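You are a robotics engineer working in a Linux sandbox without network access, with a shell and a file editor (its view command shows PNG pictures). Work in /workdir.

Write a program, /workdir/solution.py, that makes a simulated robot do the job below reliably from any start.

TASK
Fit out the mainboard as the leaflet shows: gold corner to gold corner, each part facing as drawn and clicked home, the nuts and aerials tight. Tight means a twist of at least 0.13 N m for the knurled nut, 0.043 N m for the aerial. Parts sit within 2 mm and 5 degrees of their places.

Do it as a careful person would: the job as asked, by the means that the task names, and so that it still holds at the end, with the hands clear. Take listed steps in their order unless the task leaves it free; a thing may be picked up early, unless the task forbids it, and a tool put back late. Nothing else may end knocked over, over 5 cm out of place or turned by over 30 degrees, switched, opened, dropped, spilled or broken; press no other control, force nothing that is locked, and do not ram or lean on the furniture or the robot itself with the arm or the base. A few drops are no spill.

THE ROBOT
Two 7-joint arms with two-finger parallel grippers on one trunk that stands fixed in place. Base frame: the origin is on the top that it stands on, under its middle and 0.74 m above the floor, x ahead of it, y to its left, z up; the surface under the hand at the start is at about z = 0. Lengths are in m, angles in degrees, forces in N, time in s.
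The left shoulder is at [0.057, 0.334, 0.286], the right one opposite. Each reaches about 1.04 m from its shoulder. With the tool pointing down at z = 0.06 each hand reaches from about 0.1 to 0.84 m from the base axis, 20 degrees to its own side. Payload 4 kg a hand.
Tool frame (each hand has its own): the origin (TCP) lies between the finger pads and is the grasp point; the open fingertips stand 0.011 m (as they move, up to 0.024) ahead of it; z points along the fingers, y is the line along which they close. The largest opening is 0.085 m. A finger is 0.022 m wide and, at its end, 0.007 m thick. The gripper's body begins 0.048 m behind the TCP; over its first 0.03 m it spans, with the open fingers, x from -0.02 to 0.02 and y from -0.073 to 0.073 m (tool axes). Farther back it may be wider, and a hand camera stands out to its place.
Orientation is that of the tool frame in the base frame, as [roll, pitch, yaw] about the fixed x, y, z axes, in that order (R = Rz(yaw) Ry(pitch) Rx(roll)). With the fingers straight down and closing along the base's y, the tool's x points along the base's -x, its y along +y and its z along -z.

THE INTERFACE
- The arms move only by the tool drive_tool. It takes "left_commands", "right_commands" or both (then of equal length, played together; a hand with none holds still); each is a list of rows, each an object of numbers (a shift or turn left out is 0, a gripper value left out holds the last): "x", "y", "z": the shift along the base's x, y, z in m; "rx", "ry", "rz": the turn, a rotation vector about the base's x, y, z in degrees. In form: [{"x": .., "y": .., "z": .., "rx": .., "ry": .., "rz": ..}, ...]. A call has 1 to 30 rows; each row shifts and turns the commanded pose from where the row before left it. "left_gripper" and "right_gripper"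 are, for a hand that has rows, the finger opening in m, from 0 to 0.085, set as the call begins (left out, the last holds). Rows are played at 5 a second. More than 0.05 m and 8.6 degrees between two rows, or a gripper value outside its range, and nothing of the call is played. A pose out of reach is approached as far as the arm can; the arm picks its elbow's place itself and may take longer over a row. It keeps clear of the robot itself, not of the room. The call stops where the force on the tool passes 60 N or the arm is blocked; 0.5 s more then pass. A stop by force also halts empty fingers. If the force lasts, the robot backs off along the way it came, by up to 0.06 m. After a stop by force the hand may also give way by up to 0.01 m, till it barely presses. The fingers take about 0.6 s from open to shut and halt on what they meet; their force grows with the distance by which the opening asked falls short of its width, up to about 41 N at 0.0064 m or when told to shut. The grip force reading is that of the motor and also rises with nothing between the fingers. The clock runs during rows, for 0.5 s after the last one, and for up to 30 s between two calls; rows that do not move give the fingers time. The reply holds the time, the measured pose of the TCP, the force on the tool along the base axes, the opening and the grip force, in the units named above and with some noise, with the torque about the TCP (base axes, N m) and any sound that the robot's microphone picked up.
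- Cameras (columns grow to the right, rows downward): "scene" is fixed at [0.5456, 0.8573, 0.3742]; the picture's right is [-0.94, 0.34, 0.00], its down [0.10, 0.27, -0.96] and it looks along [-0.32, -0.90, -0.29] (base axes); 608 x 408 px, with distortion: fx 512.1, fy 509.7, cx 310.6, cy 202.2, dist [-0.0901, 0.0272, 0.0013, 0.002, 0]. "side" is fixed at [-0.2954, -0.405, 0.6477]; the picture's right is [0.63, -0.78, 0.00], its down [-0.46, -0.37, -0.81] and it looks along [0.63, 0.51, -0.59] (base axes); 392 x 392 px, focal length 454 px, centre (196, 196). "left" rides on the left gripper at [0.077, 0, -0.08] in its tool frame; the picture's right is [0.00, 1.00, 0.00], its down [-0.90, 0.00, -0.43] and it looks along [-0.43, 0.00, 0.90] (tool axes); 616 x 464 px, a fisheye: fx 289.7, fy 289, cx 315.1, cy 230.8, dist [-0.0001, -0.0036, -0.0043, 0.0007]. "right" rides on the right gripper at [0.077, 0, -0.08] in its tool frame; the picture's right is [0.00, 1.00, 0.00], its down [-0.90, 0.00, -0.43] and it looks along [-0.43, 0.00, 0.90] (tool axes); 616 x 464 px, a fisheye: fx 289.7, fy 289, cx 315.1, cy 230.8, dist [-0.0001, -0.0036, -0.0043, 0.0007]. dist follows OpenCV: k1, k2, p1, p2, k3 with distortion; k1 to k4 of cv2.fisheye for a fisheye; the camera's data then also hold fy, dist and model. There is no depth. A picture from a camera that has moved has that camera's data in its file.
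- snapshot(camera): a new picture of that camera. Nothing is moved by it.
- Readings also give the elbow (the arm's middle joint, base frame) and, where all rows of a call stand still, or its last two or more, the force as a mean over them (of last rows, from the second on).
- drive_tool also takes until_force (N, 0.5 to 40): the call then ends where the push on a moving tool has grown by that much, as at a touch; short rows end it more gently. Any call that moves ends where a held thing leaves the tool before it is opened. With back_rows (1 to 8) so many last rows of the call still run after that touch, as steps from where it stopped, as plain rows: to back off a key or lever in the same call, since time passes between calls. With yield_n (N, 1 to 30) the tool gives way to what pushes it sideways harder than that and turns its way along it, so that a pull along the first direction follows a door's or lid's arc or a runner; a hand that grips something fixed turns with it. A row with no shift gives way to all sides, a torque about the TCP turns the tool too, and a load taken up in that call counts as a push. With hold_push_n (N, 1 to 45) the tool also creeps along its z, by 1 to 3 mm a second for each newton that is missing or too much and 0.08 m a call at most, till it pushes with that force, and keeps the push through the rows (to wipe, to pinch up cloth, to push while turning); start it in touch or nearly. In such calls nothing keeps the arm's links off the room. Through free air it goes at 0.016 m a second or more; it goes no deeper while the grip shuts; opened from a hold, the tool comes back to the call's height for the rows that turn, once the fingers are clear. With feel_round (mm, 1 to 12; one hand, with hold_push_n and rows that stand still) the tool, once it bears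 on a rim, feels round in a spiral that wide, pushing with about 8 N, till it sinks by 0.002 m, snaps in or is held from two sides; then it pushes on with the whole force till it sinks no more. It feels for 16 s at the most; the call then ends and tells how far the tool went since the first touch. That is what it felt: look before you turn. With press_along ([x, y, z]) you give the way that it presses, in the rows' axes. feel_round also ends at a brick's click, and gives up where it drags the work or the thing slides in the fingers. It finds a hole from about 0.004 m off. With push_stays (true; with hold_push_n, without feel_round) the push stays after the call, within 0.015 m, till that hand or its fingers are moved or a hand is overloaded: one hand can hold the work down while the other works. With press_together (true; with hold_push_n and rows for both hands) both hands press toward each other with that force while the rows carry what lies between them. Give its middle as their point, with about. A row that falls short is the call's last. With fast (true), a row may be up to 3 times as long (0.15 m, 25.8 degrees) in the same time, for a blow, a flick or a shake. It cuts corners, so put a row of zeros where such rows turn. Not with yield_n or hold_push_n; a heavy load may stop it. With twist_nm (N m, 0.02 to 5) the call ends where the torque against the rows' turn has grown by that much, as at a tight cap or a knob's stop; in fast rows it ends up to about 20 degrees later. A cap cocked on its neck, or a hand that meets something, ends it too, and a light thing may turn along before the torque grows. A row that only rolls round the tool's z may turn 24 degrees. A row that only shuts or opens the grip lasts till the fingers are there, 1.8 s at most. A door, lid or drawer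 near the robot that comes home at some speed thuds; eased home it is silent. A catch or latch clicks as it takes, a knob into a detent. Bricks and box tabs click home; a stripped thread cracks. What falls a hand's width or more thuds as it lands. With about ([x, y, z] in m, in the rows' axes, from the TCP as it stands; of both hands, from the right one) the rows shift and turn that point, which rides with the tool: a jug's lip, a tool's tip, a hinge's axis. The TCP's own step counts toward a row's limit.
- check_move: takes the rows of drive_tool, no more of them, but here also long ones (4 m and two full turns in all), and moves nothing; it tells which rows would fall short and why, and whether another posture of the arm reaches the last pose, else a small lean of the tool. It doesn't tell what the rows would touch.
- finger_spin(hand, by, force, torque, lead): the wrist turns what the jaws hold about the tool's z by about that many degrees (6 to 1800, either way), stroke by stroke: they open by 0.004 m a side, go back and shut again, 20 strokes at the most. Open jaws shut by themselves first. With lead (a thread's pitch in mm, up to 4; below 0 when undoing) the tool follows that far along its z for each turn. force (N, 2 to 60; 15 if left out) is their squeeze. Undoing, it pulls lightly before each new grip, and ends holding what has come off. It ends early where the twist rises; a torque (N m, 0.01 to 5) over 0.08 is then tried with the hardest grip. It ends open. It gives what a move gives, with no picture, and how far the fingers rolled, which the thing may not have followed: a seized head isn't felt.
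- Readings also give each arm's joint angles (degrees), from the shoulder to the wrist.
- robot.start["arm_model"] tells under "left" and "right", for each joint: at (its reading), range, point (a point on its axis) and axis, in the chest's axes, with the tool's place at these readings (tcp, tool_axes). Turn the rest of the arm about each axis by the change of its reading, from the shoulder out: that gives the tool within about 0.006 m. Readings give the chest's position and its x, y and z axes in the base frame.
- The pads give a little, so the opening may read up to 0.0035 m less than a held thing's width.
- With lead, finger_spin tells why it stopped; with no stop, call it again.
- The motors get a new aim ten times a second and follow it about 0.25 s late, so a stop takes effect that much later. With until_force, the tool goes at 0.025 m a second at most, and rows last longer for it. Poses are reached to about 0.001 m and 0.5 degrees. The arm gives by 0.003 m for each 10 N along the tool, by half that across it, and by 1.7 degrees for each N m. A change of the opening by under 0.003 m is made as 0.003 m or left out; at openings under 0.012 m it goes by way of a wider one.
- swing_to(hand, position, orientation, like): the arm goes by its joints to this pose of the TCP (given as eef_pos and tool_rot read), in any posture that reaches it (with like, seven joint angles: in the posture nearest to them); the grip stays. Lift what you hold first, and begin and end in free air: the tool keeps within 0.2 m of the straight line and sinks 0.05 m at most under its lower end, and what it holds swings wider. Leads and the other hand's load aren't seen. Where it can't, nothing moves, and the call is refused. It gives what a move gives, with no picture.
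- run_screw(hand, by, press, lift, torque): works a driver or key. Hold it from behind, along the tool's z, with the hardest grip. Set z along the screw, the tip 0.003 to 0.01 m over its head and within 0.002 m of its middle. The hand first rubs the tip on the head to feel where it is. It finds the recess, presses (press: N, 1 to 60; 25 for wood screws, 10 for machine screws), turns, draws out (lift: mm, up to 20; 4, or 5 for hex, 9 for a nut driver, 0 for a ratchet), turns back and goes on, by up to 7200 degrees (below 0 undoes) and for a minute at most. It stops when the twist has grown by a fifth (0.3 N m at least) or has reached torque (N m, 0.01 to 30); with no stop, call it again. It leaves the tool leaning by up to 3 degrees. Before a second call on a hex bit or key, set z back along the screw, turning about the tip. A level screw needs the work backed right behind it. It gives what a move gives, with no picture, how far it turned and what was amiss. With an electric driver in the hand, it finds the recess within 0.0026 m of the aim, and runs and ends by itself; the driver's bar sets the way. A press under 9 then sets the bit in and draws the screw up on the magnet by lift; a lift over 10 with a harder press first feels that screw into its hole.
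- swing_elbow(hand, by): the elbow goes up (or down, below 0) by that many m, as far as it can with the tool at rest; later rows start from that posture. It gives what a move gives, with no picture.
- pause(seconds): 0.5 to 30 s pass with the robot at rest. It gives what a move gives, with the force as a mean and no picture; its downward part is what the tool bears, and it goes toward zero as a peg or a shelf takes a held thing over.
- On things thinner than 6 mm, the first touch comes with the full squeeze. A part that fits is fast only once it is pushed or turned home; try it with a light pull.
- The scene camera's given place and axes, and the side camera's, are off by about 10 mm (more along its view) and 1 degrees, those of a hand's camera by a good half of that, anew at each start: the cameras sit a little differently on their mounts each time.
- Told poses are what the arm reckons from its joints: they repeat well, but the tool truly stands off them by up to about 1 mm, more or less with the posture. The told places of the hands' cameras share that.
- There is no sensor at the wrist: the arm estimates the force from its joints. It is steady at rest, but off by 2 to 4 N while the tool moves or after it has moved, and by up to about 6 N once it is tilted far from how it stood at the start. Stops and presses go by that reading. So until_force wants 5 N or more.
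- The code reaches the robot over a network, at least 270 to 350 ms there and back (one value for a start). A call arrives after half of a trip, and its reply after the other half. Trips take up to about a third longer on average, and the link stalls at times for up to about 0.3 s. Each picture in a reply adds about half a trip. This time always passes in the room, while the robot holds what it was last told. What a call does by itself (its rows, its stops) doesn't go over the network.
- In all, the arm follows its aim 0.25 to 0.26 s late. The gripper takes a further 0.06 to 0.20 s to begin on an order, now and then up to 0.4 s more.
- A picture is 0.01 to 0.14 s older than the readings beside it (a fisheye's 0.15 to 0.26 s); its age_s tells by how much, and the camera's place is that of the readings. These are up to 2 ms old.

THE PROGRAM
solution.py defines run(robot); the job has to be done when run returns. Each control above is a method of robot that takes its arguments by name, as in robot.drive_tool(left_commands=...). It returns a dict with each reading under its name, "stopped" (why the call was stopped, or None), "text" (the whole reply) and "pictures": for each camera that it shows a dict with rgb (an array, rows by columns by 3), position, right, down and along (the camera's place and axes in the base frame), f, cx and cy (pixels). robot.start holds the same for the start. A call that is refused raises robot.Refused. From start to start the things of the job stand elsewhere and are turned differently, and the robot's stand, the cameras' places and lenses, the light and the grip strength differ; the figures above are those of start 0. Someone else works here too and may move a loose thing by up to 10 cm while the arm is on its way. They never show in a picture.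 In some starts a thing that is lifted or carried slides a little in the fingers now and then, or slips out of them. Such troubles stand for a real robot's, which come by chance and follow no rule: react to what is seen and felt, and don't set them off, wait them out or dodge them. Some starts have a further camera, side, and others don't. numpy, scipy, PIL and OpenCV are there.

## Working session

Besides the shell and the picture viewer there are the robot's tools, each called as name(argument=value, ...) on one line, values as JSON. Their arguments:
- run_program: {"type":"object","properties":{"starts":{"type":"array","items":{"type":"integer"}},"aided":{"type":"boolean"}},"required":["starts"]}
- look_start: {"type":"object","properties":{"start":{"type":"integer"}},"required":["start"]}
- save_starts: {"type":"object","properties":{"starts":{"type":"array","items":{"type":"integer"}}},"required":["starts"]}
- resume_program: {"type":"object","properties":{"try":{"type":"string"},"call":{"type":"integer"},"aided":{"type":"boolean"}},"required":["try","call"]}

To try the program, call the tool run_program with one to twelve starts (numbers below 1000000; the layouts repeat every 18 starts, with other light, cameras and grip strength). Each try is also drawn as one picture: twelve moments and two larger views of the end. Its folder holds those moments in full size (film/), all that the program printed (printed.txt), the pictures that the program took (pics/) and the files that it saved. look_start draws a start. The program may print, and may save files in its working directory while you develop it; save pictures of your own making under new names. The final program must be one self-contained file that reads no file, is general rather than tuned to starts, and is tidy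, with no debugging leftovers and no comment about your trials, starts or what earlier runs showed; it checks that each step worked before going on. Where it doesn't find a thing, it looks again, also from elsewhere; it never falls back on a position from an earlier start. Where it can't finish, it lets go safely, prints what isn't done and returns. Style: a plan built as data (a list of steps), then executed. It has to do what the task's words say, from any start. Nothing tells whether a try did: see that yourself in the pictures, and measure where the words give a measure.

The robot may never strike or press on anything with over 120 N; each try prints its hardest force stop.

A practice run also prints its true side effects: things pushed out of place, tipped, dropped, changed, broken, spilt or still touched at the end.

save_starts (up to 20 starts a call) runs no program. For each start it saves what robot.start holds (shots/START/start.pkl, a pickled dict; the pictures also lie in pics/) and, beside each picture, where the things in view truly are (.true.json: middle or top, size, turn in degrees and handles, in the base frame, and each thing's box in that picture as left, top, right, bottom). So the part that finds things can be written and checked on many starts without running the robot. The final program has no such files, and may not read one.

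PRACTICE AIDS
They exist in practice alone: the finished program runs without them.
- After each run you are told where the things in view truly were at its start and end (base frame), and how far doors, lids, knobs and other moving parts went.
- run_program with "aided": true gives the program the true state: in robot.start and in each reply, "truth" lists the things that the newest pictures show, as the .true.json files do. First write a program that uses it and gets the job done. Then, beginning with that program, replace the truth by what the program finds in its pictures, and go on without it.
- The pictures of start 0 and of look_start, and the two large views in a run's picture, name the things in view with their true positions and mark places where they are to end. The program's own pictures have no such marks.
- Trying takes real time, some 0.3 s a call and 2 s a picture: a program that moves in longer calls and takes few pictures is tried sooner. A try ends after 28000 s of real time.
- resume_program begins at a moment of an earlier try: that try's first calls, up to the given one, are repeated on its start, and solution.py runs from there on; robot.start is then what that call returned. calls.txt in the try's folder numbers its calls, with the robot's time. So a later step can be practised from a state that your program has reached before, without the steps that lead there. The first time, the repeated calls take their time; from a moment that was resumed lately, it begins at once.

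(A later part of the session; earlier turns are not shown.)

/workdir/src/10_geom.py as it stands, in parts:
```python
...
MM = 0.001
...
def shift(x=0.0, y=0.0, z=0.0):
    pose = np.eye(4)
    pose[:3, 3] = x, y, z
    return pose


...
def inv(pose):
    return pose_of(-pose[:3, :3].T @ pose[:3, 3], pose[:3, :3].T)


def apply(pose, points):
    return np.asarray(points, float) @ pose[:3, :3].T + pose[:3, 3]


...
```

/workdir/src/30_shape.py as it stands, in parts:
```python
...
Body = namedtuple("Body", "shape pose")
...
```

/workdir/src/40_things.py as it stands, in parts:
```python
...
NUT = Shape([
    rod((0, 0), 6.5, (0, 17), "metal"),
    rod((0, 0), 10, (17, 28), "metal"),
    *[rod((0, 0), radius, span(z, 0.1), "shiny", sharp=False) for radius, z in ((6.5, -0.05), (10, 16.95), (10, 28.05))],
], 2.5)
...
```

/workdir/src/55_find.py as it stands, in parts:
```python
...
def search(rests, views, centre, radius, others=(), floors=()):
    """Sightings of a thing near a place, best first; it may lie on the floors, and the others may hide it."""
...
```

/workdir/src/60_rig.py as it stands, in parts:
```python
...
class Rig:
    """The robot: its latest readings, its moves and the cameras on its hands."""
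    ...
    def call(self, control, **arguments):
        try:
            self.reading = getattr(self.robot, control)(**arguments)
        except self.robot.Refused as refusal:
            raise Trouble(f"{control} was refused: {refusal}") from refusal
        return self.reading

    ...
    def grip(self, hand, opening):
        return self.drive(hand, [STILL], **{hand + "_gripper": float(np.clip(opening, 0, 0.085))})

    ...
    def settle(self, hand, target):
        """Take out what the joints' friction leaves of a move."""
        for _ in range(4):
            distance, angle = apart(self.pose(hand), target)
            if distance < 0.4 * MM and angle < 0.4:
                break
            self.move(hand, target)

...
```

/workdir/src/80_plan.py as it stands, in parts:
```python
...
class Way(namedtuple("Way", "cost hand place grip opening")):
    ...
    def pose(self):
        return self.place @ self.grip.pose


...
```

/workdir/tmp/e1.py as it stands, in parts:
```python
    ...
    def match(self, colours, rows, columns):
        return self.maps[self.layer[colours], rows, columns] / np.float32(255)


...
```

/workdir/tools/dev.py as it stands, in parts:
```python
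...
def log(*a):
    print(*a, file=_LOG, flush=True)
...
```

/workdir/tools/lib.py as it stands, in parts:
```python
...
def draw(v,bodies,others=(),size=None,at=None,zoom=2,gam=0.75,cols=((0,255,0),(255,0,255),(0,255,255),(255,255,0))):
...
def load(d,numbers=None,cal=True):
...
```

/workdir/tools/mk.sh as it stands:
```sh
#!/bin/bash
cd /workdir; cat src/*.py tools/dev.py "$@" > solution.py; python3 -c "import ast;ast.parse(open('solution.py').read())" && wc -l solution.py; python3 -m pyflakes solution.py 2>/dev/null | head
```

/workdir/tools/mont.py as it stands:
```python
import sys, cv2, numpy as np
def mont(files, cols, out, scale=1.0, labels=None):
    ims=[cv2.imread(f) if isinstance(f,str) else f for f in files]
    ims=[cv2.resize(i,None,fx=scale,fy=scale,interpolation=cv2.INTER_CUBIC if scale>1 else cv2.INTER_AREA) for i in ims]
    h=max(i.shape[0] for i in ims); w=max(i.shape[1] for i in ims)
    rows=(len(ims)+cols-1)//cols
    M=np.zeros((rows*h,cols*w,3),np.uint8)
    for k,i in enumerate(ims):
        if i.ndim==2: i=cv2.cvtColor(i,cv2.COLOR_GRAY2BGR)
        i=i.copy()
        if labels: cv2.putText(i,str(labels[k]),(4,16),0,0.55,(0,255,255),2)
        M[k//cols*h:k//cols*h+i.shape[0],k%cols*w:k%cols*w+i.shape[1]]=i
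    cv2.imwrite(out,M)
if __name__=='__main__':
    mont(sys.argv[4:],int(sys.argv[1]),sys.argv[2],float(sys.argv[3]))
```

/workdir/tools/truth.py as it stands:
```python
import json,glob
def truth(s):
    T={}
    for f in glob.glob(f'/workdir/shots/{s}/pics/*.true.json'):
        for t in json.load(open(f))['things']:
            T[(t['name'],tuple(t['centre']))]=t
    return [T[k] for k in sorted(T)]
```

View /workdir/runs/029_start19/film.png

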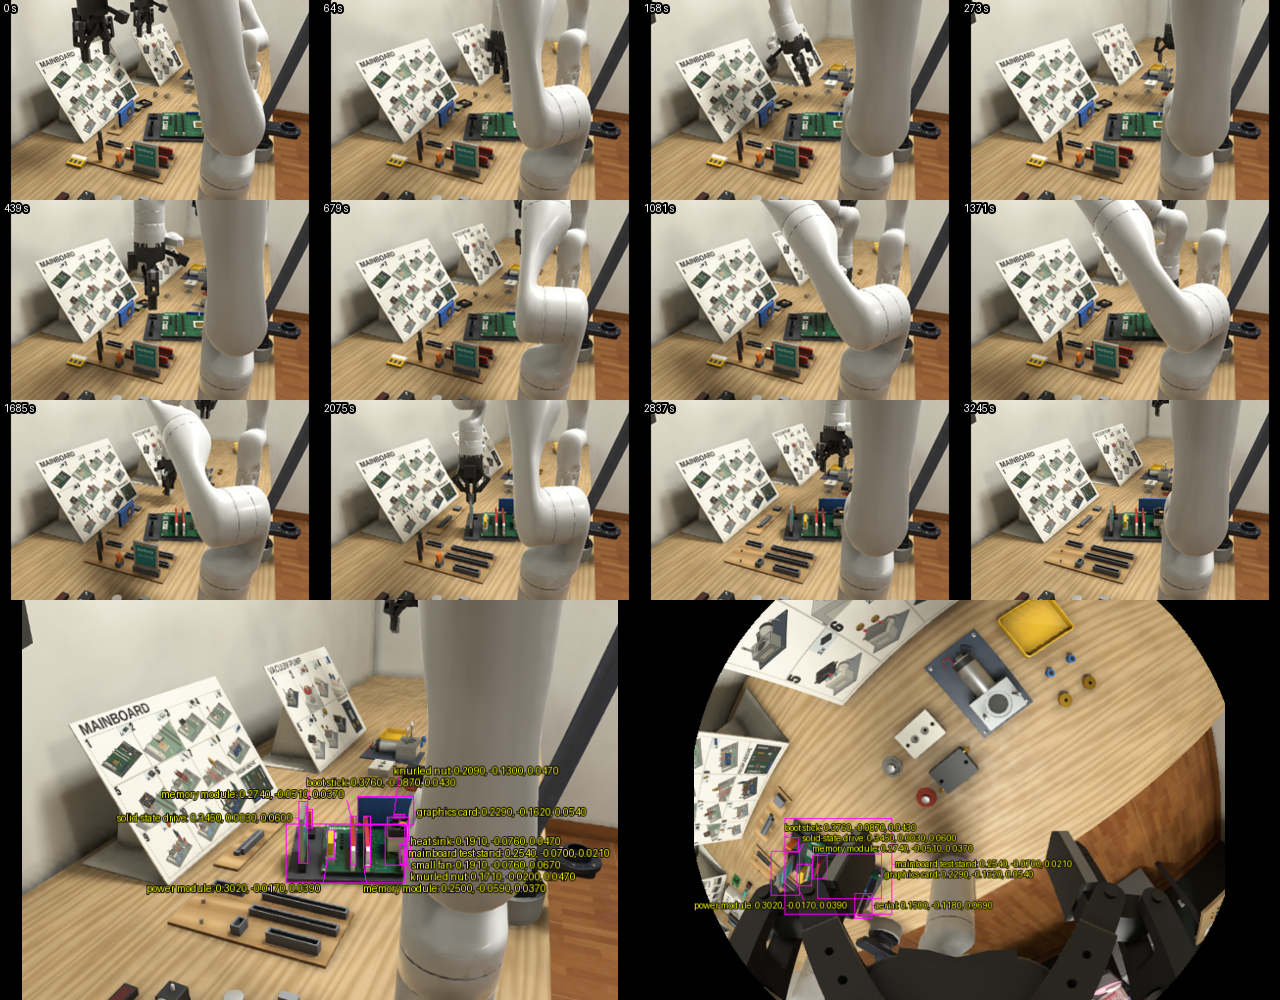

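```bash
cd /workdir && grep -H "left the tool" runs/*/log.txt | grep -v TROUBLE | sed -e 's/q\[[^]]*\]//' | cut -c6-170; echo; grep -n "fell short by" -B9 runs/029_start19/log.txt | cut -c1-330 | head -24
```

```text
024_start18/log.txt:    2022 drive r n12  p[248.2  86.5 210.3]  Fz2.8 w0.0 heard: thud|stopped in row 8 (right hand): the held thing left the tool; the commanded pos
029_start19/log.txt:    675 drive l n16  p[ 203.8 -264.   190.9]  Fz0.6 w1.2 stopped in row 4 (left hand): the held thing left the tool; the commanded pose is now th
029_start19/log.txt:    2336 drive l n14  p[153.  -29.  209.9]  Fz-0.8 w0.0 heard: thud, thud|stopped in row 12 (left hand): the held thing left the tool; the comman
029_start9/log.txt:    632 drive r n1 {'right_gripper': 0.032} p[467.  -30.2  44.5]  Fz1.8 w32.5 stopped in row 1 (right hand): the held thing left the tool; the com

584-    1637 drive l n1 {'left_gripper': 0.0} p[481.7 241.   24.2] q[-18  46 -29 110  11  29  76] Fz1.9 w51.6 
585-    1639 drive l n6  p[481.6 240.5  52.5] q[-20  43 -31 109  10  33  76] Fz-3.6 w51.6 
586-MEETING 0.1 [ 0.    0.71 -0.7 ] [ 0.   -0.71 -0.7 ]
587-    1646 drive l n30  p[393.9  32.5 262.5] q[ 11  23  -8  99 -37  67 -67] Fz-2.7 w51.6 
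588-    1648 drive l n5  p[379.4   0.9 270.3] q[ 10  14 -10 117 -58  48 -69] Fz-2.4 w51.6 
589-    1650 drive r n1 {'right_gripper': 0.022} p[ 299.6 -559.9  359.6] q[-10   2  36  95  -1  83   6] Fz-1.3 w21.6 
590-    1659 swing r n0  p[ 380.2 -116.4  364.1] q[  32    4   36  110  -49   78 -159] Fz-0.7 w22.1 
591-    1663 drive r n30  p[ 380.5 -116.8  364.3] q[  -4   47  -55   59   -1  118 -149] Fz-2.3 w21.6 right hand out of reach, approached as far as the arm can: row 12 (row 12: joint 6 at its end (1 is at the shoulder); short by 0.0 m and 7.0 degrees)
592-    1664 drive r n17  p[ 380.3 -116.5  364.6] q[  -4   47  -55   59   -1  118 -149] Fz-2.4 w22.1 right hand out of reach, approached as far as the arm can: row 1 (row 1: joint 6 at its end (1 is at the shoulder); short by 0.0 m and 8.0 degrees)
593:TROUBLE the right arm fell short by 1 mm and 81 degrees
--
632-    1775 drive r n1 {'right_gripper': 0.0} p[ 371.7 -255.7   24.7] q[-12  40 -36 129  54  28 111] Fz-1.5 w51.2 
633-    1778 drive r n6  p[ 371.4 -255.7   55.1] q[-17  37 -42 128  48  33 117] Fz-2.0 w51.2 
634-MEETING 0.3 [ 0.   -0.71 -0.71] [ 0.    0.71 -0.71]
635-    1785 drive r n30  p[377.2 -91.7 251.7] q[ 16  36 -21  76  -3  95 -32] Fz-1.3 w51.2 
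636-    1789 drive r n15  p[379.6  -4.3 274. ] q[  7  14 -13 117 -57  48 -71] Fz-0.1 w51.2 
637-    1791 drive l n1 {'left_gripper': 0.022} p[300.1 560.  359.5] q[-13   2  33  95  -1  83   6] Fz-1.8 w22.3 
638-    1800 swing l n0  p[379.5 115.2 365.3] q[  37    4   40  110  -49   77 -161] Fz-2.3 w22.3 
639-    1804 drive l n30  p[380.4 115.1 365.6] q[   0   42  -42   59   -7  117 -142] Fz0.0 w22.3 left hand out of reach, approached as far as the arm can: row 12 (row 12: joint 6 at its end (1 is at the shoulder); short by 0.0 m and 6.0 degrees)
640-    1805 drive l n18  p[380.3 114.9 365.5] q[  -4   46  -54   59   -2  117 -148] Fz0.0 w22.3 left hand out of reach, approached as far as the arm can: row 1 (row 1: joint 6 at its end (1 is at the shoulder); short by 0.0 m and 7.0 degrees)
641:TROUBLE the left arm fell short by 0 mm and 81 degrees
```

```bash
cd /workdir && cat tools/lib.py; ls tmp | tr '\n' ' '; ls runs | tr '\n' ' '
```

```text
import glob,pickle,sys,time
sys.path.insert(0,'/workdir/tools')
from mont import mont
for _f in sorted(glob.glob('/workdir/src/*.py')): exec(compile(open(_f).read(),_f,'exec'))
np.set_printoptions(precision=2,suppress=True,linewidth=190)
CAL8={'right':np.array([-2.8315,-4.7833,-2.6204,-4.4176,6.6179,2.6875])/1000,'left':np.array([5.2659,3.846,10.6876,-0.6184,8.8816,-4.9653])/1000}
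OFF8={'right':np.array([1.448,-1.018,-.334])/1000,'left':np.array([.154,.53,.03])/1000}
B8=shift(0.317,-0.003)@turn('z',-93.03)@shift_mm(-0.6,-0.15)
_eyes={}
def view8(f,h):
    d=pickle.load(open('/workdir/runs/'+f+'.pkl','rb')); pic=d['pic']; rd=d['rd']
    if h not in _eyes: _eyes[h]=Eye(pic); _eyes[h].mount=NOMINAL_MOUNT@twist_pose(CAL8[h])
    if h+'_eef_pos' in rd: p=rd[h+'_eef_pos']; w=rd[h+'_gripper_width']
    else: p=np.array(pic['position'])-OFF8[h]-np.array([pic['right'],pic['down'],pic['along']]).T@NOMINAL_MOUNT[:3,:3].T@NOMINAL_MOUNT[:3,3]; w=.085
    v=View(_eyes[h],pic,p,w); v.rgb=pic['rgb']; v.rd=rd; return v
def draw(v,bodies,others=(),size=None,at=None,zoom=2,gam=0.75,cols=((0,255,0),(255,0,255),(0,255,255),(255,255,0))):
    im=(255*(v.rgb[...,::-1]/255)**gam).astype(np.uint8); H,W=im.shape[:2]
    if size is None: x0,y0,w,h=0,0,W,H
    else:
        c=v.pixels(middle_of(bodies[0]) if at is None else np.array(at)); w,h=size if hasattr(size,'__len__') else (size,size)
        x0=int(np.clip(c[0]-w/2,0,W-w)); y0=int(np.clip(c[1]-h/2,0,H-h))
    im=cv2.resize(im[y0:y0+h,x0:x0+w],None,fx=zoom,fy=zoom,interpolation=cv2.INTER_CUBIC)
    for k,b in enumerate(bodies):
        keep=v.fingers
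        if b is v.fingers: v.fingers=Body(b.shape,shift(9,9,9))
        e=edge_candidates(v,b,[o for o in [*bodies,*others] if o is not b],2); v.fingers=keep
        if e is None: continue
        for p in (v.pixels(e[0])-[x0,y0]+.5)*zoom-.5: cv2.circle(im,(int(round(p[0]*8)),int(round(p[1]*8))),7,cols[k%len(cols)],-1,cv2.LINE_AA,3)
    return im
from truth import truth
import os
def rundir(s): return sorted(glob.glob(f'/workdir/runs/*_start{s}'))[-1]
def load(d,numbers=None,cal=True):
    "views of a run folder; mounts from cal file if there"
    eyes={}; out=[]
    files=sorted(glob.glob(d+'/v*.pkl')) if numbers is None else [f'{d}/v{n:03d}.pkl' for n in numbers]
    for f in files:
        r=pickle.load(open(f,'rb')); h=r['hand']
        if h not in eyes: eyes[h]=Eye(r['pic'])
        eyes[h].mount=r['mount']
        v=View(eyes[h],r['pic'],r['rd'][h+'_eef_pos'],r['rd'][h+'_gripper_width']); v.rgb=r['pic']['rgb']; v.rd=r['rd']; v.hand=h; v.truth=r['truth']; v.number=int(f[-7:-4]); out.append(v)
    if cal and os.path.exists(d+'/cal.pkl'):
        c=pickle.load(open(d+'/cal.pkl','rb'))
        for h in eyes: eyes[h].mount=c[h][0]
    return out
def sdir(s): return glob.glob(f'/workdir/runs/01[789]_start{s}')[0]
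def tw(T): return pose_twist(T)*np.repeat([1000,180/np.pi],3)
SH={'processor':'PROCESSOR','heat sink':'HEAT_SINK','knurled nut':'NUT','small fan':'FAN','memory module':'MEMORY','power module':'POWER_MODULE','graphics card':'CARD','boot stick':'STICK','solid-state drive':'DRIVE','aerial':'AERIAL'}
def true_bodies(s,things=None):
    out=[]
    for t in things or truth(s%18):
        if t['name'] not in SH: continue
        S=globals()[SH[t['name']]]; c=np.array(t['centre'])
        if t['tilt']<45: R=[turn('z',t['yaw'])]
        elif S is NUT: R=[turn('z',t['yaw']+a)@turn('y',90) for a in (0,90,180,270)]
        else: R=[turn('z',t['yaw']+a)@turn('y',90) for a in (0,90,180,270)]
        out.append((t['name'],[Body(S,shift(*c)@r@shift(*-S.middle)) for r in R]))
    return out
KN={'processor':'processor','heat sink':'heat sink','knurled nut':'knurled nut','small fan':'fan','memory module':'memory module','power module':'power module','graphics card':'graphics card','boot stick':'boot stick','solid-state drive':'drive','aerial':'aerial'}
a.png a.txt b.txt both.sh c3.pkl d1.py e1.py e2.py e3.py e4.py e5.py e6.py e7.py e8.py e9.py ed1.py l1.py l2.py l3.py m.png m1.py o1.txt o2.txt p1.py p2.py p3.py p4.py p5.py poses.pkl r1.py r2.py r3.py r4.py r5.py r6.py ra.pkl rb.pkl s1.py s2.py s3.py s4.py s5.py s6.py t1.py t10.py t11.py t2.py t3.py t4.py t5.py t6.py t7.py t8.py t9.py x1.py 002_start0 003_start8 004_start8 005_start8 006_start8 007_start8 008_start8 009_start8 010_start8 011_start8 012_start8 013_start8 014_start0 014_start1 014_start10 014_start11 014_start12 014_start2 014_start3 014_start4 014_start5 014_start6 014_start7 014_start9 015_start8 016_start8 017_start18 018_start19 018_start20 018_start21 018_start22 018_start23 018_start24 018_start25 018_start26 018_start27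 019_start28 019_start29 019_start30 019_start31 019_start32 019_start33 019_start34 019_start35 020_start1000 020_start36 020_start37 020_start39 020_start41 020_start44 020_start49 020_start54321 021_start54 021_start55 021_start57 021_start64 022_start21 022_start22 022_start8 023_start18 023_start21 023_start22 023_start8 024_start18 024_start19 024_start20 024_start21 024_start22 024_start8 025_start8 026_start8 027_start8 029_start10 029_start19 029_start5 029_start6 029_start7 029_start9 
```

```bash
cd /workdir && python3 - <<'E'
import glob,re
for f in sorted(glob.glob('runs/02[2349]*/log.txt')):
    n=0; ev=[]
    for l in open(f):
        if l.startswith('PICK'): n+=1
        m=re.match(r'FIT held.*d\[([^\]]*)\] ([a-z ]+) v(\d+)',l)
        if m:
            d=[float(x) for x in m.group(1).split()]
            if max(abs(d[0]),abs(d[2]))>3 or abs(d[4])>4: ev.append((m.group(2),m.group(3),d[0],d[2],d[4]))
        if 'left the tool' in l and not l.startswith('TROUBLE'): ev.append('OUT')
        if l.startswith('TROUBLE') and 'fingers as' in l: ev.append(l[8:30])
    print(f[5:17],n,ev)
E
```

```text
022_start21/ 4 []
022_start22/ 4 []
022_start8/l 3 []
023_start18/ 5 [('heat sink', '49', 0.29, 4.78, -0.28), ('knurled nut', '53', -0.03, 8.77, -0.02)]
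023_start21/ 5 [('knurled nut', '53', -0.05, 8.44, 0.01), ('knurled nut', '55', 0.02, 3.33, 0.02), ('knurled nut', '59', -0.04, 7.65, 0.13)]
023_start22/ 14 []
023_start8/l 13 []
024_start18/ 15 ['OUT']
024_start19/ 10 ['it is not to be seen i', 'it is not to be seen i', 'it is not to be seen i', 'it is not to be seen i', 'it is not to be seen i', 'it is not to be seen i']
024_start20/ 14 []
024_start21/ 14 []
024_start22/ 13 []
024_start8/l 14 []
029_start10/ 17 [('knurled nut', '99', -2.19, -3.8, -0.08), ('knurled nut', '100', 0.17, 7.13, -0.03)]
029_start19/ 17 ['OUT', ('fan', '71', -0.43, 5.59, 0.64), ('drive', '101', -0.09, 6.35, 0.13), 'OUT']
029_start5/l 15 []
029_start6/l 13 []
029_start7/l 18 []
029_start9/l 3 ['OUT', 'it is not to be seen i', ('processor', '44', 0.01, 14.33, -0.01)]
```

```bash
cd /workdir && cat runs/02[349]*/log.txt | grep '^    ' | sed -e 's/^.* w[0-9.]* //' | tr '|' '\n' | sed -e 's/[0-9][0-9.]*/N/g' -e 's/left\|right/H/g' | sort | uniq -c | sort -rn | cut -c1-200 | head -60
```

```text
   7228 
   1093 hardest press of base, trunk or arm so far: N N
    661 stops so far: N, the hardest at N N
    433 stops so far: N
    173 strokes: N
    173 stopped in row N (H hand): UF
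    173 fingers rolled: N
     86 stopped: the twist at the wrist rose to the torque asked for
     70 heard: snap
     31 the H forearm leant on something, up to N N
     21 stopped in row N (H hand): the arm was blocked (forearm on something outside); the commanded pose is now the measured one
     19 stopped in row N (H hand): it sank and bears again, or is held from two sides; the commanded pose is now the measured one
     14 stopped: the jaws are shut, and hold nothing
     13 the H wrist leant on something, up to N N
     12 the H tool went since the first touch: [-N, -N, -N]
     11 H hand out of reach, approached as far as the arm can: row N (row N: the arm would meet the robot's body; short by N m and N degrees)
      9 H hand out of reach, approached as far as the arm can: row N (row N: joint N at its end (N is at the shoulder); short by N m and N degrees)
      7 stopped in row N (H hand): the arm was blocked (hand on something outside); the commanded pose is now the measured one
      6 the H tool went since the first touch: [N, N, -N]
      6 stopped in row N (H hand): the force on the tool passed its limit at N N (the readings are from after the stop); the commanded pose is now the measured one
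      4 the H tool went since the first touch: [-N, N, -N]
      4 stopped in row N (H hand): the held thing H the tool; the commanded pose is now the measured one
      3 the H tool went since the first touch: [N, -N, N]
      3 the H tool went since the first touch: [N, -N, -N]
      3 stopped: the grip shut on nothing
      2 stopped in row N (H hand): the arm was blocked; the commanded pose is now the measured one
      1 the H tool went since the first touch: [N, N, N]
      1 the H tool went since the first touch: [-N, N, N]
      1 heard: thud, thud, thud
      1 heard: thud, thud
      1 heard: thud
      1 H hand out of reach, approached as far as the arm can: row N (row N: joint N, N at its end (N is at the shoulder); short by N m and N degrees)
```

```bash
cd /workdir && cat > tmp/f1.py <<'E'
exec(open('tools/lib.py').read())
vs=load('runs/029_start10',[126,127,129,140,150,131])
ims=[]
for v in vs:
    t=[t for t in v.truth or () if t['name']=='small fan']
    c=t[0]['centre'] if t else [0.408,-0.257,0.008]
    ims.append(draw(v,[],size=200,at=c,zoom=2))
cv2.imwrite('tmp/a.png',np.vstack([np.hstack(ims[:3]),np.hstack(ims[3:])]))
E
python3 tmp/f1.py
```

```text
(no output)
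```

View /workdir/tmp/a.png

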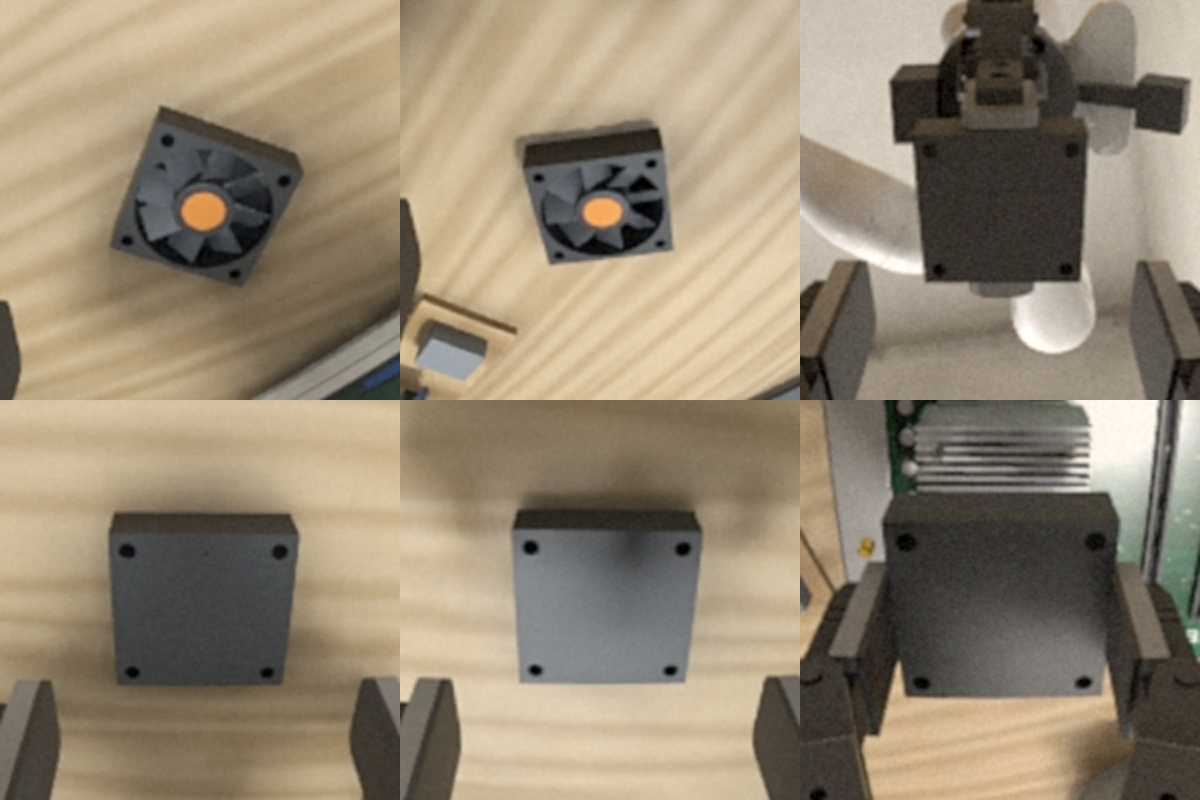

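```bash
cd /workdir && grep -H "jaws are shut, and hold\|grip shut on nothing" runs/02[349]*/log.txt | sed -e 's/q\[[^]]*\]//' | cut -c6-250; grep -n "TROUBLE it does not get tight" -B14 runs/029_start10/log.txt | sed -e 's/q\[[^]]*\]//' -e 's/stops so far[^|]*//' -e 's/hardest press[^|]*//' | cut -c1-250
```

```text
023_start18/log.txt:    837 finge l n0 {'by': 1080, 'force': 15, 'torque': 0.18, 'lead': 1.0} p[154.1 106.4  75.1]  Fz2.5 w0.0 fingers rolled: 280.0|strokes: 2|stopped: the grip shut on nothing
023_start18/log.txt:    839 finge l n0 {'by': 1080, 'force': 15, 'torque': 0.18, 'lead': 1.0} p[154.1 106.4  75.1]  Fz2.5 w0.0 fingers rolled: 0.0|strokes: 0|stopped: the jaws are shut, and hold nothing
023_start18/log.txt:    841 finge l n0 {'by': 1080, 'force': 15, 'torque': 0.18, 'lead': 1.0} p[154.1 106.4  75.1]  Fz2.5 w0.0 fingers rolled: 0.0|strokes: 0|stopped: the jaws are shut, and hold nothing
023_start18/log.txt:    844 finge l n0 {'by': 1080, 'force': 15, 'torque': 0.18, 'lead': 1.0} p[154.1 106.4  75.1]  Fz2.5 w0.0 fingers rolled: 0.0|strokes: 0|stopped: the jaws are shut, and hold nothing
023_start18/log.txt:    846 finge l n0 {'by': 1080, 'force': 15, 'torque': 0.18, 'lead': 1.0} p[154.1 106.4  75.1]  Fz2.6 w0.0 fingers rolled: 0.0|strokes: 0|stopped: the jaws are shut, and hold nothing
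023_start18/log.txt:    848 finge l n0 {'by': 1080, 'force': 15, 'torque': 0.18, 'lead': 1.0} p[154.1 106.4  75.1]  Fz2.5 w0.0 fingers rolled: 0.0|strokes: 0|stopped: the jaws are shut, and hold nothing
023_start18/log.txt:    851 finge l n0 {'by': 1080, 'force': 15, 'torque': 0.18, 'lead': 1.0} p[154.1 106.4  75.1]  Fz2.5 w0.0 fingers rolled: 0.0|strokes: 0|stopped: the jaws are shut, and hold nothing
023_start18/log.txt:    853 finge l n0 {'by': 1080, 'force': 15, 'torque': 0.18, 'lead': 1.0} p[154.1 106.4  75.1]  Fz2.5 w0.0 fingers rolled: 0.0|strokes: 0|stopped: the jaws are shut, and hold nothing
023_start21/log.txt:    946 finge r n0 {'by': 1080, 'force': 15, 'torque': 0.18, 'lead': 1.0} p[261.5   2.5  76.7]  Fz-0.8 w0.0 fingers rolled: 180.0|strokes: 2|stopped: the grip shut on nothing
023_start21/log.txt:    948 finge r n0 {'by': 1080, 'force': 15, 'torque': 0.18, 'lead': 1.0} p[261.5   2.5  76.7]  Fz-0.8 w0.0 fingers rolled: 0.0|strokes: 0|stopped: the jaws are shut, and hold nothing
023_start21/log.txt:    950 finge r n0 {'by': 1080, 'force': 15, 'torque': 0.18, 'lead': 1.0} p[261.5   2.5  76.7]  Fz-0.8 w0.0 fingers rolled: 0.0|strokes: 0|stopped: the jaws are shut, and hold nothing
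023_start21/log.txt:    952 finge r n0 {'by': 1080, 'force': 15, 'torque': 0.18, 'lead': 1.0} p[261.5   2.5  76.7]  Fz-0.8 w0.0 fingers rolled: 0.0|strokes: 0|stopped: the jaws are shut, and hold nothing
023_start21/log.txt:    955 finge r n0 {'by': 1080, 'force': 15, 'torque': 0.18, 'lead': 1.0} p[261.5   2.5  76.7]  Fz-0.8 w0.0 fingers rolled: 0.0|strokes: 0|stopped: the jaws are shut, and hold nothing
023_start21/log.txt:    957 finge r n0 {'by': 1080, 'force': 15, 'torque': 0.18, 'lead': 1.0} p[261.5   2.5  76.7]  Fz-0.7 w0.0 fingers rolled: 0.0|strokes: 0|stopped: the jaws are shut, and hold nothing
023_start21/log.txt:    959 finge r n0 {'by': 1080, 'force': 15, 'torque': 0.18, 'lead': 1.0} p[261.5   2.5  76.7]  Fz-0.8 w0.0 fingers rolled: 0.0|strokes: 0|stopped: the jaws are shut, and hold nothing
023_start21/log.txt:    962 finge r n0 {'by': 1080, 'force': 15, 'torque': 0.18, 'lead': 1.0} p[261.5   2.5  76.7]  Fz-0.8 w0.0 fingers rolled: 0.0|strokes: 0|stopped: the jaws are shut, and hold nothing
029_start10/log.txt:    1770 finge l n0 {'by': 1080, 'force': 15, 'torque': 0.18, 'lead': 1.0} p[315.8 -16.1  82. ]  Fz-0.5 w0.0 hardest press of base, trunk or arm so far: 79 N|stops so far: 24, the hardest at 94 N|fingers rolled: 250.0|strokes
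592-  look 99 left
593-FIT held 0.38 [0.38 0.34 0.19 0.26 0.25 0.16 0.31] d[-2.19  0.11 -3.8  -0.01 -0.08 -0.01] knurled nut v99 s0.41 o0.21 c0.82 at [313. -14. 101.] err [-2.6  0.5  4.2] yaw -109 tilt 0/1
594-BOARD v99 s0.53 [ 0.79 -0.55 -0.46  0.06  0.03 -0.06]
595-    1739 drive l n3  p[316.5 -16.3  91.6]  Fz0.4 w20.1 |
596-  look 100 left
597-FIT held 0.43 [0.38 0.26 0.43 0.42 0.28 0.16 0.36] d[ 0.17 -0.11  7.13  0.02 -0.03  0.01] knurled nut v100 s0.46 o0.36 c0.58 at [314. -16.  61.] err [-1.9  0.5 -2.8] yaw -109 tilt 0/1
598-BOARD v100 s0.54 [-0.2  -0.29  0.45 -0.01 -0.08 -0.03]
599-    1743 drive l n2  p[316.3 -15.8  91.5]  Fz-0.9 w20.1 |
600-    1744 drive l n2  p[316.2 -15.9  90.6]  Fz-0.8 w20.1 |
601-    1745 drive l n2  p[316.3 -15.9  90.9]  Fz-0.8 w20.1 |
602-    1747 drive l n9 {'until_force': 6} p[316.3 -16.5  84. ]  Fz-1.0 w20.1 ||stopped in row 6 (left hand): UF
603-GAP 5.9 (0.5)
604-    1770 finge l n0 {'by': 1080, 'force': 15, 'torque': 0.18, 'lead': 1.0} p[315.8 -16.1  82. ]  Fz-0.5 w0.0 ||fingers rolled: 250.0|strokes: 2|stopped: the grip shut on nothing
605-GAP 3.9
606:TROUBLE it does not get tight
```

```bash
cd /workdir && cat > tmp/f2.py <<'E'
exec(open('tools/lib.py').read())
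ims=[]
for d,ns in (('029_start10',[99,100,61,117]),('029_start5',[53,54,75,76]),('023_start18',[53,54]),('023_start21',[53,59])):
  for v in load('runs/'+d,ns):
    ts=[t for t in v.truth or () if t['name']=='knurled nut']
    t=min(ts,key=lambda t:np.linalg.norm(v.tool[:3,3]-t['centre']))
    b=Body(NUT,shift(*t['centre'])@shift(*-NUT.middle))
    im=draw(v,[],size=100,at=t['centre'],zoom=3)
    print(d,v.number,(apply(inv(v.tool),t['centre'])*1000).round(1))
    ims.append(im)
cv2.imwrite('tmp/a.png',np.vstack([np.hstack(ims[i:i+4]) for i in (0,4,8)]))
E
python3 tmp/f2.py
```

```text
029_start10 99 [-0.2 -0.3 27.8]
029_start10 100 [-0.6 -0.2 27.9]
029_start10 61 [ 0.1 -0.2 27.7]
029_start10 117 [-0.6 -0.6 27.7]
029_start5 53 [ 0.4 -0.4 27.6]
029_start5 54 [ 0.6  0.  27.8]
029_start5 75 [ 0.   0.5 27. ]
029_start5 76 [ 0.1  0.9 26.9]
023_start18 53 [-11.8   0.1  20.7]
023_start18 54 [ 0.4  9.  61.8]
023_start21 53 [-10.9  -0.4  15.6]
023_start21 59 [-12.4  -0.4  16.3]
```

View /workdir/tmp/a.png

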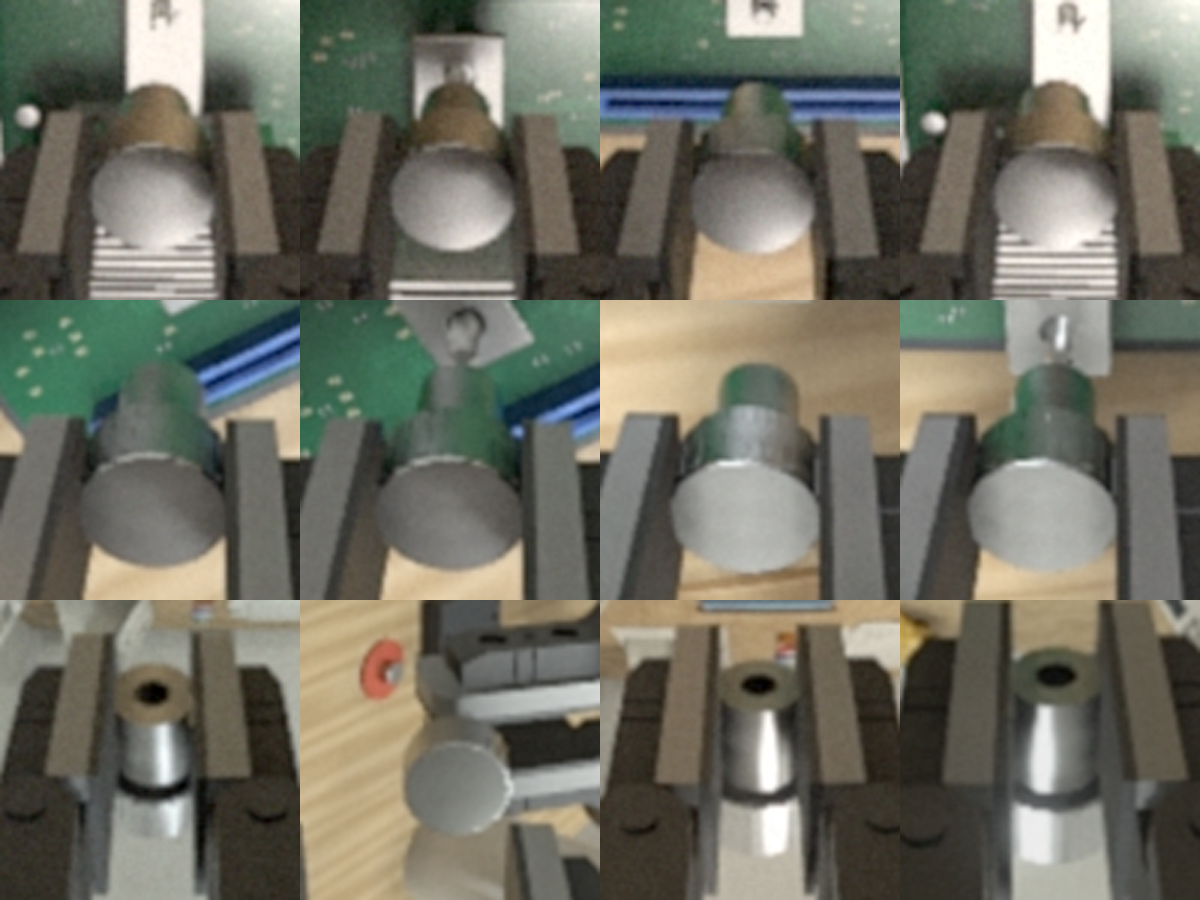

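```bash
cd /workdir && grep -n "0.032" runs/029_start9/calls.txt | head -2 | cut -c1-200; grep -n "until_force" runs/029_start9/calls.txt | head -1 | cut -c1-120; cat > tmp/x2.py <<'E'

def run(robot):
    rig = Rig.__new__(Rig); rig.robot, rig.reading = robot, robot.start
    base = rig.pose("right"); base[:2, 3] = 0.468, -0.0305
    for z in (39.5, 40.2, 40.8, 41.3, 41.8, 42.3, 42.8, 43.3, 43.8, 44.3, 44.8):
        base[2, 3] = z * MM
        rig.settle("right", base)
        r = rig.grip("right", 0.032)
        r2 = rig.call("pause", seconds=0.5)
        t = [t for t in robot.snapshot(camera="right")["truth"] if t["name"] == "processor"][0]
        print(z, np.round(np.array(r2["right_eef_pos"]) * 1000, 1), r2["right_gripper_width"], r2["right_finger_force"], r2["right_contact_force"][2], r["stopped"], np.array(t["centre"]) * 1000, t["tilt"])
        rig.grip("right", 0.051)
E
bash tools/mk.sh tmp/x2.py
```

```text
1875 solution.py
```

```bash
cd /workdir && sed -n '1,3p;268,296p' runs/029_start9/calls.txt | cut -c1-160
```

```text
1 1.3 s drive_tool
2 9.1 s swing_to
3 10.2 s drive_tool
268 620.8 s drive_tool
269 622.0 s drive_tool
270 623.2 s drive_tool
271 625.5 s drive_tool
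272 626.8 s drive_tool
273 628.0 s drive_tool
274 629.3 s drive_tool
275 630.5 s drive_tool
276 631.9 s drive_tool
277 633.9 s drive_tool
278 634.2 s check_move
279 639.1 s drive_tool
280 640.5 s pause
281 640.8 s snapshot
282 641.5 s check_move
283 646.4 s drive_tool
284 647.7 s pause
285 648.0 s snapshot
286 649.5 s drive_tool
287 653.9 s drive_tool
288 655.1 s drive_tool
289 657.0 s drive_tool
290 658.6 s drive_tool
291 660.3 s drive_tool
292 667.8 s swing_to
293 668.2 s check_move
294 669.6 s drive_tool
295 671.0 s pause
296 671.3 s snapshot
```

resume_program(try="029_start9", call=275, aided=true)

```text
start 9: the program ran to its end; ended at 736 s after 86 calls; force stops 0; side effects: none; picture: runs/030_start9/film.png
truly, at the start (base frame, m): mainboard test stand middle [0.26, 0.009, 0.021], turned 163.0 degrees; processor middle [0.468, -0.031, 0.021], turned -90.0 degrees; heat sink middle [0.057, -0.152, 0.019], turned -177.0 degrees; memory module middle [0.293, 0.224, 0.023], turned -90.0 degrees; memory module middle [0.293, 0.266, 0.023], turned -90.0 degrees; graphics card middle [0.462, 0.073, 0.04], turned -90.0 degrees; power module middle [0.385, 0.37, 0.005], turned -50.0 degrees; solid-state drive middle [0.273, 0.31, 0.056], turned -90.0 degrees; boot stick middle [0.359, 0.308, 0.027], turned -90.0 degrees; small fan middle [0.379, -0.183, 0.008], turned 172.0 degrees; knurled nut middle [0.309, -0.189, 0.01], turned -122.0 degrees; aerial middle [0.443, 0.27, 0.041], turned -90.0 degrees; knurled nut middle [0.482, -0.127, 0.01], turned -101.0 degrees; aerial middle [0.418, 0.314, 0.041], turned -90.0 degrees; mainboard leaflet middle [0.62, 0.075, 0.133], turned -90.0 degrees; torn diaphragm middle [0.328, -0.308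, 0.007], turned -90.0 degrees
truly, at the end (base frame, m): mainboard test stand middle [0.26, 0.009, 0.021], turned 163.0 degrees; processor middle [0.463, -0.031, 0.021], turned -93.0 degrees; heat sink middle [0.057, -0.152, 0.019], turned -177.0 degrees; memory module middle [0.293, 0.224, 0.023], turned -90.0 degrees; memory module middle [0.293, 0.266, 0.023], turned -90.0 degrees; graphics card middle [0.462, 0.073, 0.04], turned -90.0 degrees; power module middle [0.385, 0.37, 0.005], turned -50.0 degrees; solid-state drive middle [0.273, 0.31, 0.056], turned -90.0 degrees; boot stick middle [0.359, 0.308, 0.027], turned -90.0 degrees; small fan middle [0.379, -0.183, 0.008], turned 172.0 degrees; knurled nut middle [0.309, -0.189, 0.01], turned -122.0 degrees; aerial middle [0.443, 0.27, 0.041], turned -90.0 degrees; knurled nut middle [0.482, -0.127, 0.01], turned -101.0 degrees; aerial middle [0.418, 0.314, 0.041], turned -90.0 degrees; mainboard leaflet middle [0.62, 0.075, 0.133], turned -90.0 degrees; torn diaphragm middle [0.328, -0.308, 0.007], turned -90.0 degrees
39.5 [468.2 -30.7  39.5] 0.04 31.7 -1.2 None [468. -31.  21.] 0
40.2 [467.2 -30.3  41.4] 0.0375 19.0 2.9 None [469. -31.  22.] 4
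40.8 [468.7 -30.   42. ] 0.0375 18.2 2.9 None [468. -30.  22.] 3
41.3 [467.8 -31.3  41.6] 0.0375 21.5 -0.7 None [467. -31.  22.] 6
41.8 [468.3 -30.6  41.6] 0.038 19.8 -0.2 None [467. -31.  23.] 8
42.3 [467.6 -30.6  42.4] 0.0352 17.9 0.6 None [468. -30.  21.] 0
42.8 [467.7 -30.2  43. ] 0.0352 17.4 0.6 None [468. -30.  21.] 0
43.3 [468.3 -30.6  43.1] 0.0352 18.2 0.3 None [468. -30.  21.] 0
43.8 [468.4 -30.2  43.7] 0.0348 17.5 0.1 None [468. -30.  21.] 0
44.3 [468.6 -29.9  43.9] 0.0352 17.8 -1.3 None [469. -30.  21.] 0
44.8 [467.9 -29.9  46. ] 0.032 0.5 1.8 None [466. -30.  22.] 6
```

```bash
cd /workdir && cat tools/sub.py; cat tmp/p3.py; python3 - <<'E'
import glob,re,collections
W=collections.defaultdict(list)
for f in sorted(glob.glob('runs/02[49]*/log.txt')):
    k=None
    for l in open(f):
        m=re.match(r"STEP Step\(kind='([a-z ]+)'",l)
        if m:k=m.group(1)
        m=re.search(r"_gripper': 0\.0(32)?\}.* w([0-9.]+)",l)
        if m: W[k].append(float(m.group(2)))
for k,v in W.items(): print(k,sorted(set(round(x*2)/2 for x in v)))
E
```

```text
def sub(f,a,b):
    f='/workdir/src/'+f if '/' not in f else f
    s=open(f).read(); assert s.count(a)==1,(f,s.count(a),a); open(f,'w').write(s.replace(a,b))
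exec(open('/workdir/tools/lib.py').read())
def trace(*a): pass
PO=pickle.load(open('tmp/poses.pkl','rb'))
class R: pass
def bench_of(s):
    d=sdir(s); robot=R(); robot.start=pickle.load(open(f'/workdir/shots/{s%18}/start.pkl','rb')); rig=Rig(robot); b=Bench(rig,[])
    b.board=pickle.load(open(d+'/cal.pkl','rb'))['left'][1]; b.overview=load(d)
    for n,P in PO[s]:
        K=KINDS[KN[n]]; p=Part(K,K.levelled(P))
        if n=='power module': p.pose=search(K.rests[:1],b.overview,middle_of(p.body),0.02,[Body(BOARD,b.board)])[0].fit.pose; p.pose=K.levelled(p.pose)
        if K.rests[0].holder: p.holder=Body(K.rests[0].holder,p.pose)
        b.parts.append(p)
    b.chart(); return b
if __name__=='__main__':
  for s in map(int,sys.argv[1:]):
    b=bench_of(s); pl=Planner(b); out=[]; t=time.time()
    for st in PLAN:
      for rep in range(3):
        ps=by_cost(k for p in b.parts if p.kind.name==st.kind and p.pose is not None for k in pl.picks(p,shift_mm(*st.seat)))
        if not ps: out.append(st.kind[:4]+' NONE'); break
        k=ps[0]; w=k.way; lean=np.degrees(np.arccos(min(1,-w.pose[2,2])))
        out.append(f"{st.kind[:2]} {dict(fit='',move='MOVE')[k.aim]+w.hand[0] if k.aim!='pass' else w.hand[0].upper()}{w.cost:.1f}+{k.cost-w.cost-dict(fit=0,move=12).get(k.aim,5):.1f}{f'/{lean:.0f}' if lean>3 else ''}{f'w{w.grip.width*1000:.0f}' if st.kind[0]=='p' and st.kind[1]=='o' else ''}")
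        if k.aim=='move': k.part.pose=k.then.place; out.append(str(k.then.place[:2,3])); continue
        k.part.pose=None; k.part.seat=shift_mm(*st.seat); break
    print(s%18,' '.join(out),f'{time.time()-t:.0f}s',flush=True)
processor [31.5, 32.5, 34.5, 35.0, 35.5]
heat sink [54.0]
knurled nut [12.0, 12.5, 13.0, 19.5, 20.0, 31.5, 32.0, 32.5]
fan [50.0]
memory module [7.0, 7.5]
power module [10.0, 10.5, 50.5, 51.0, 51.5]
graphics card [14.5]
drive [6.5, 7.0]
boot stick [8.0, 16.5, 17.0, 17.5]
aerial [11.5, 12.0]
```

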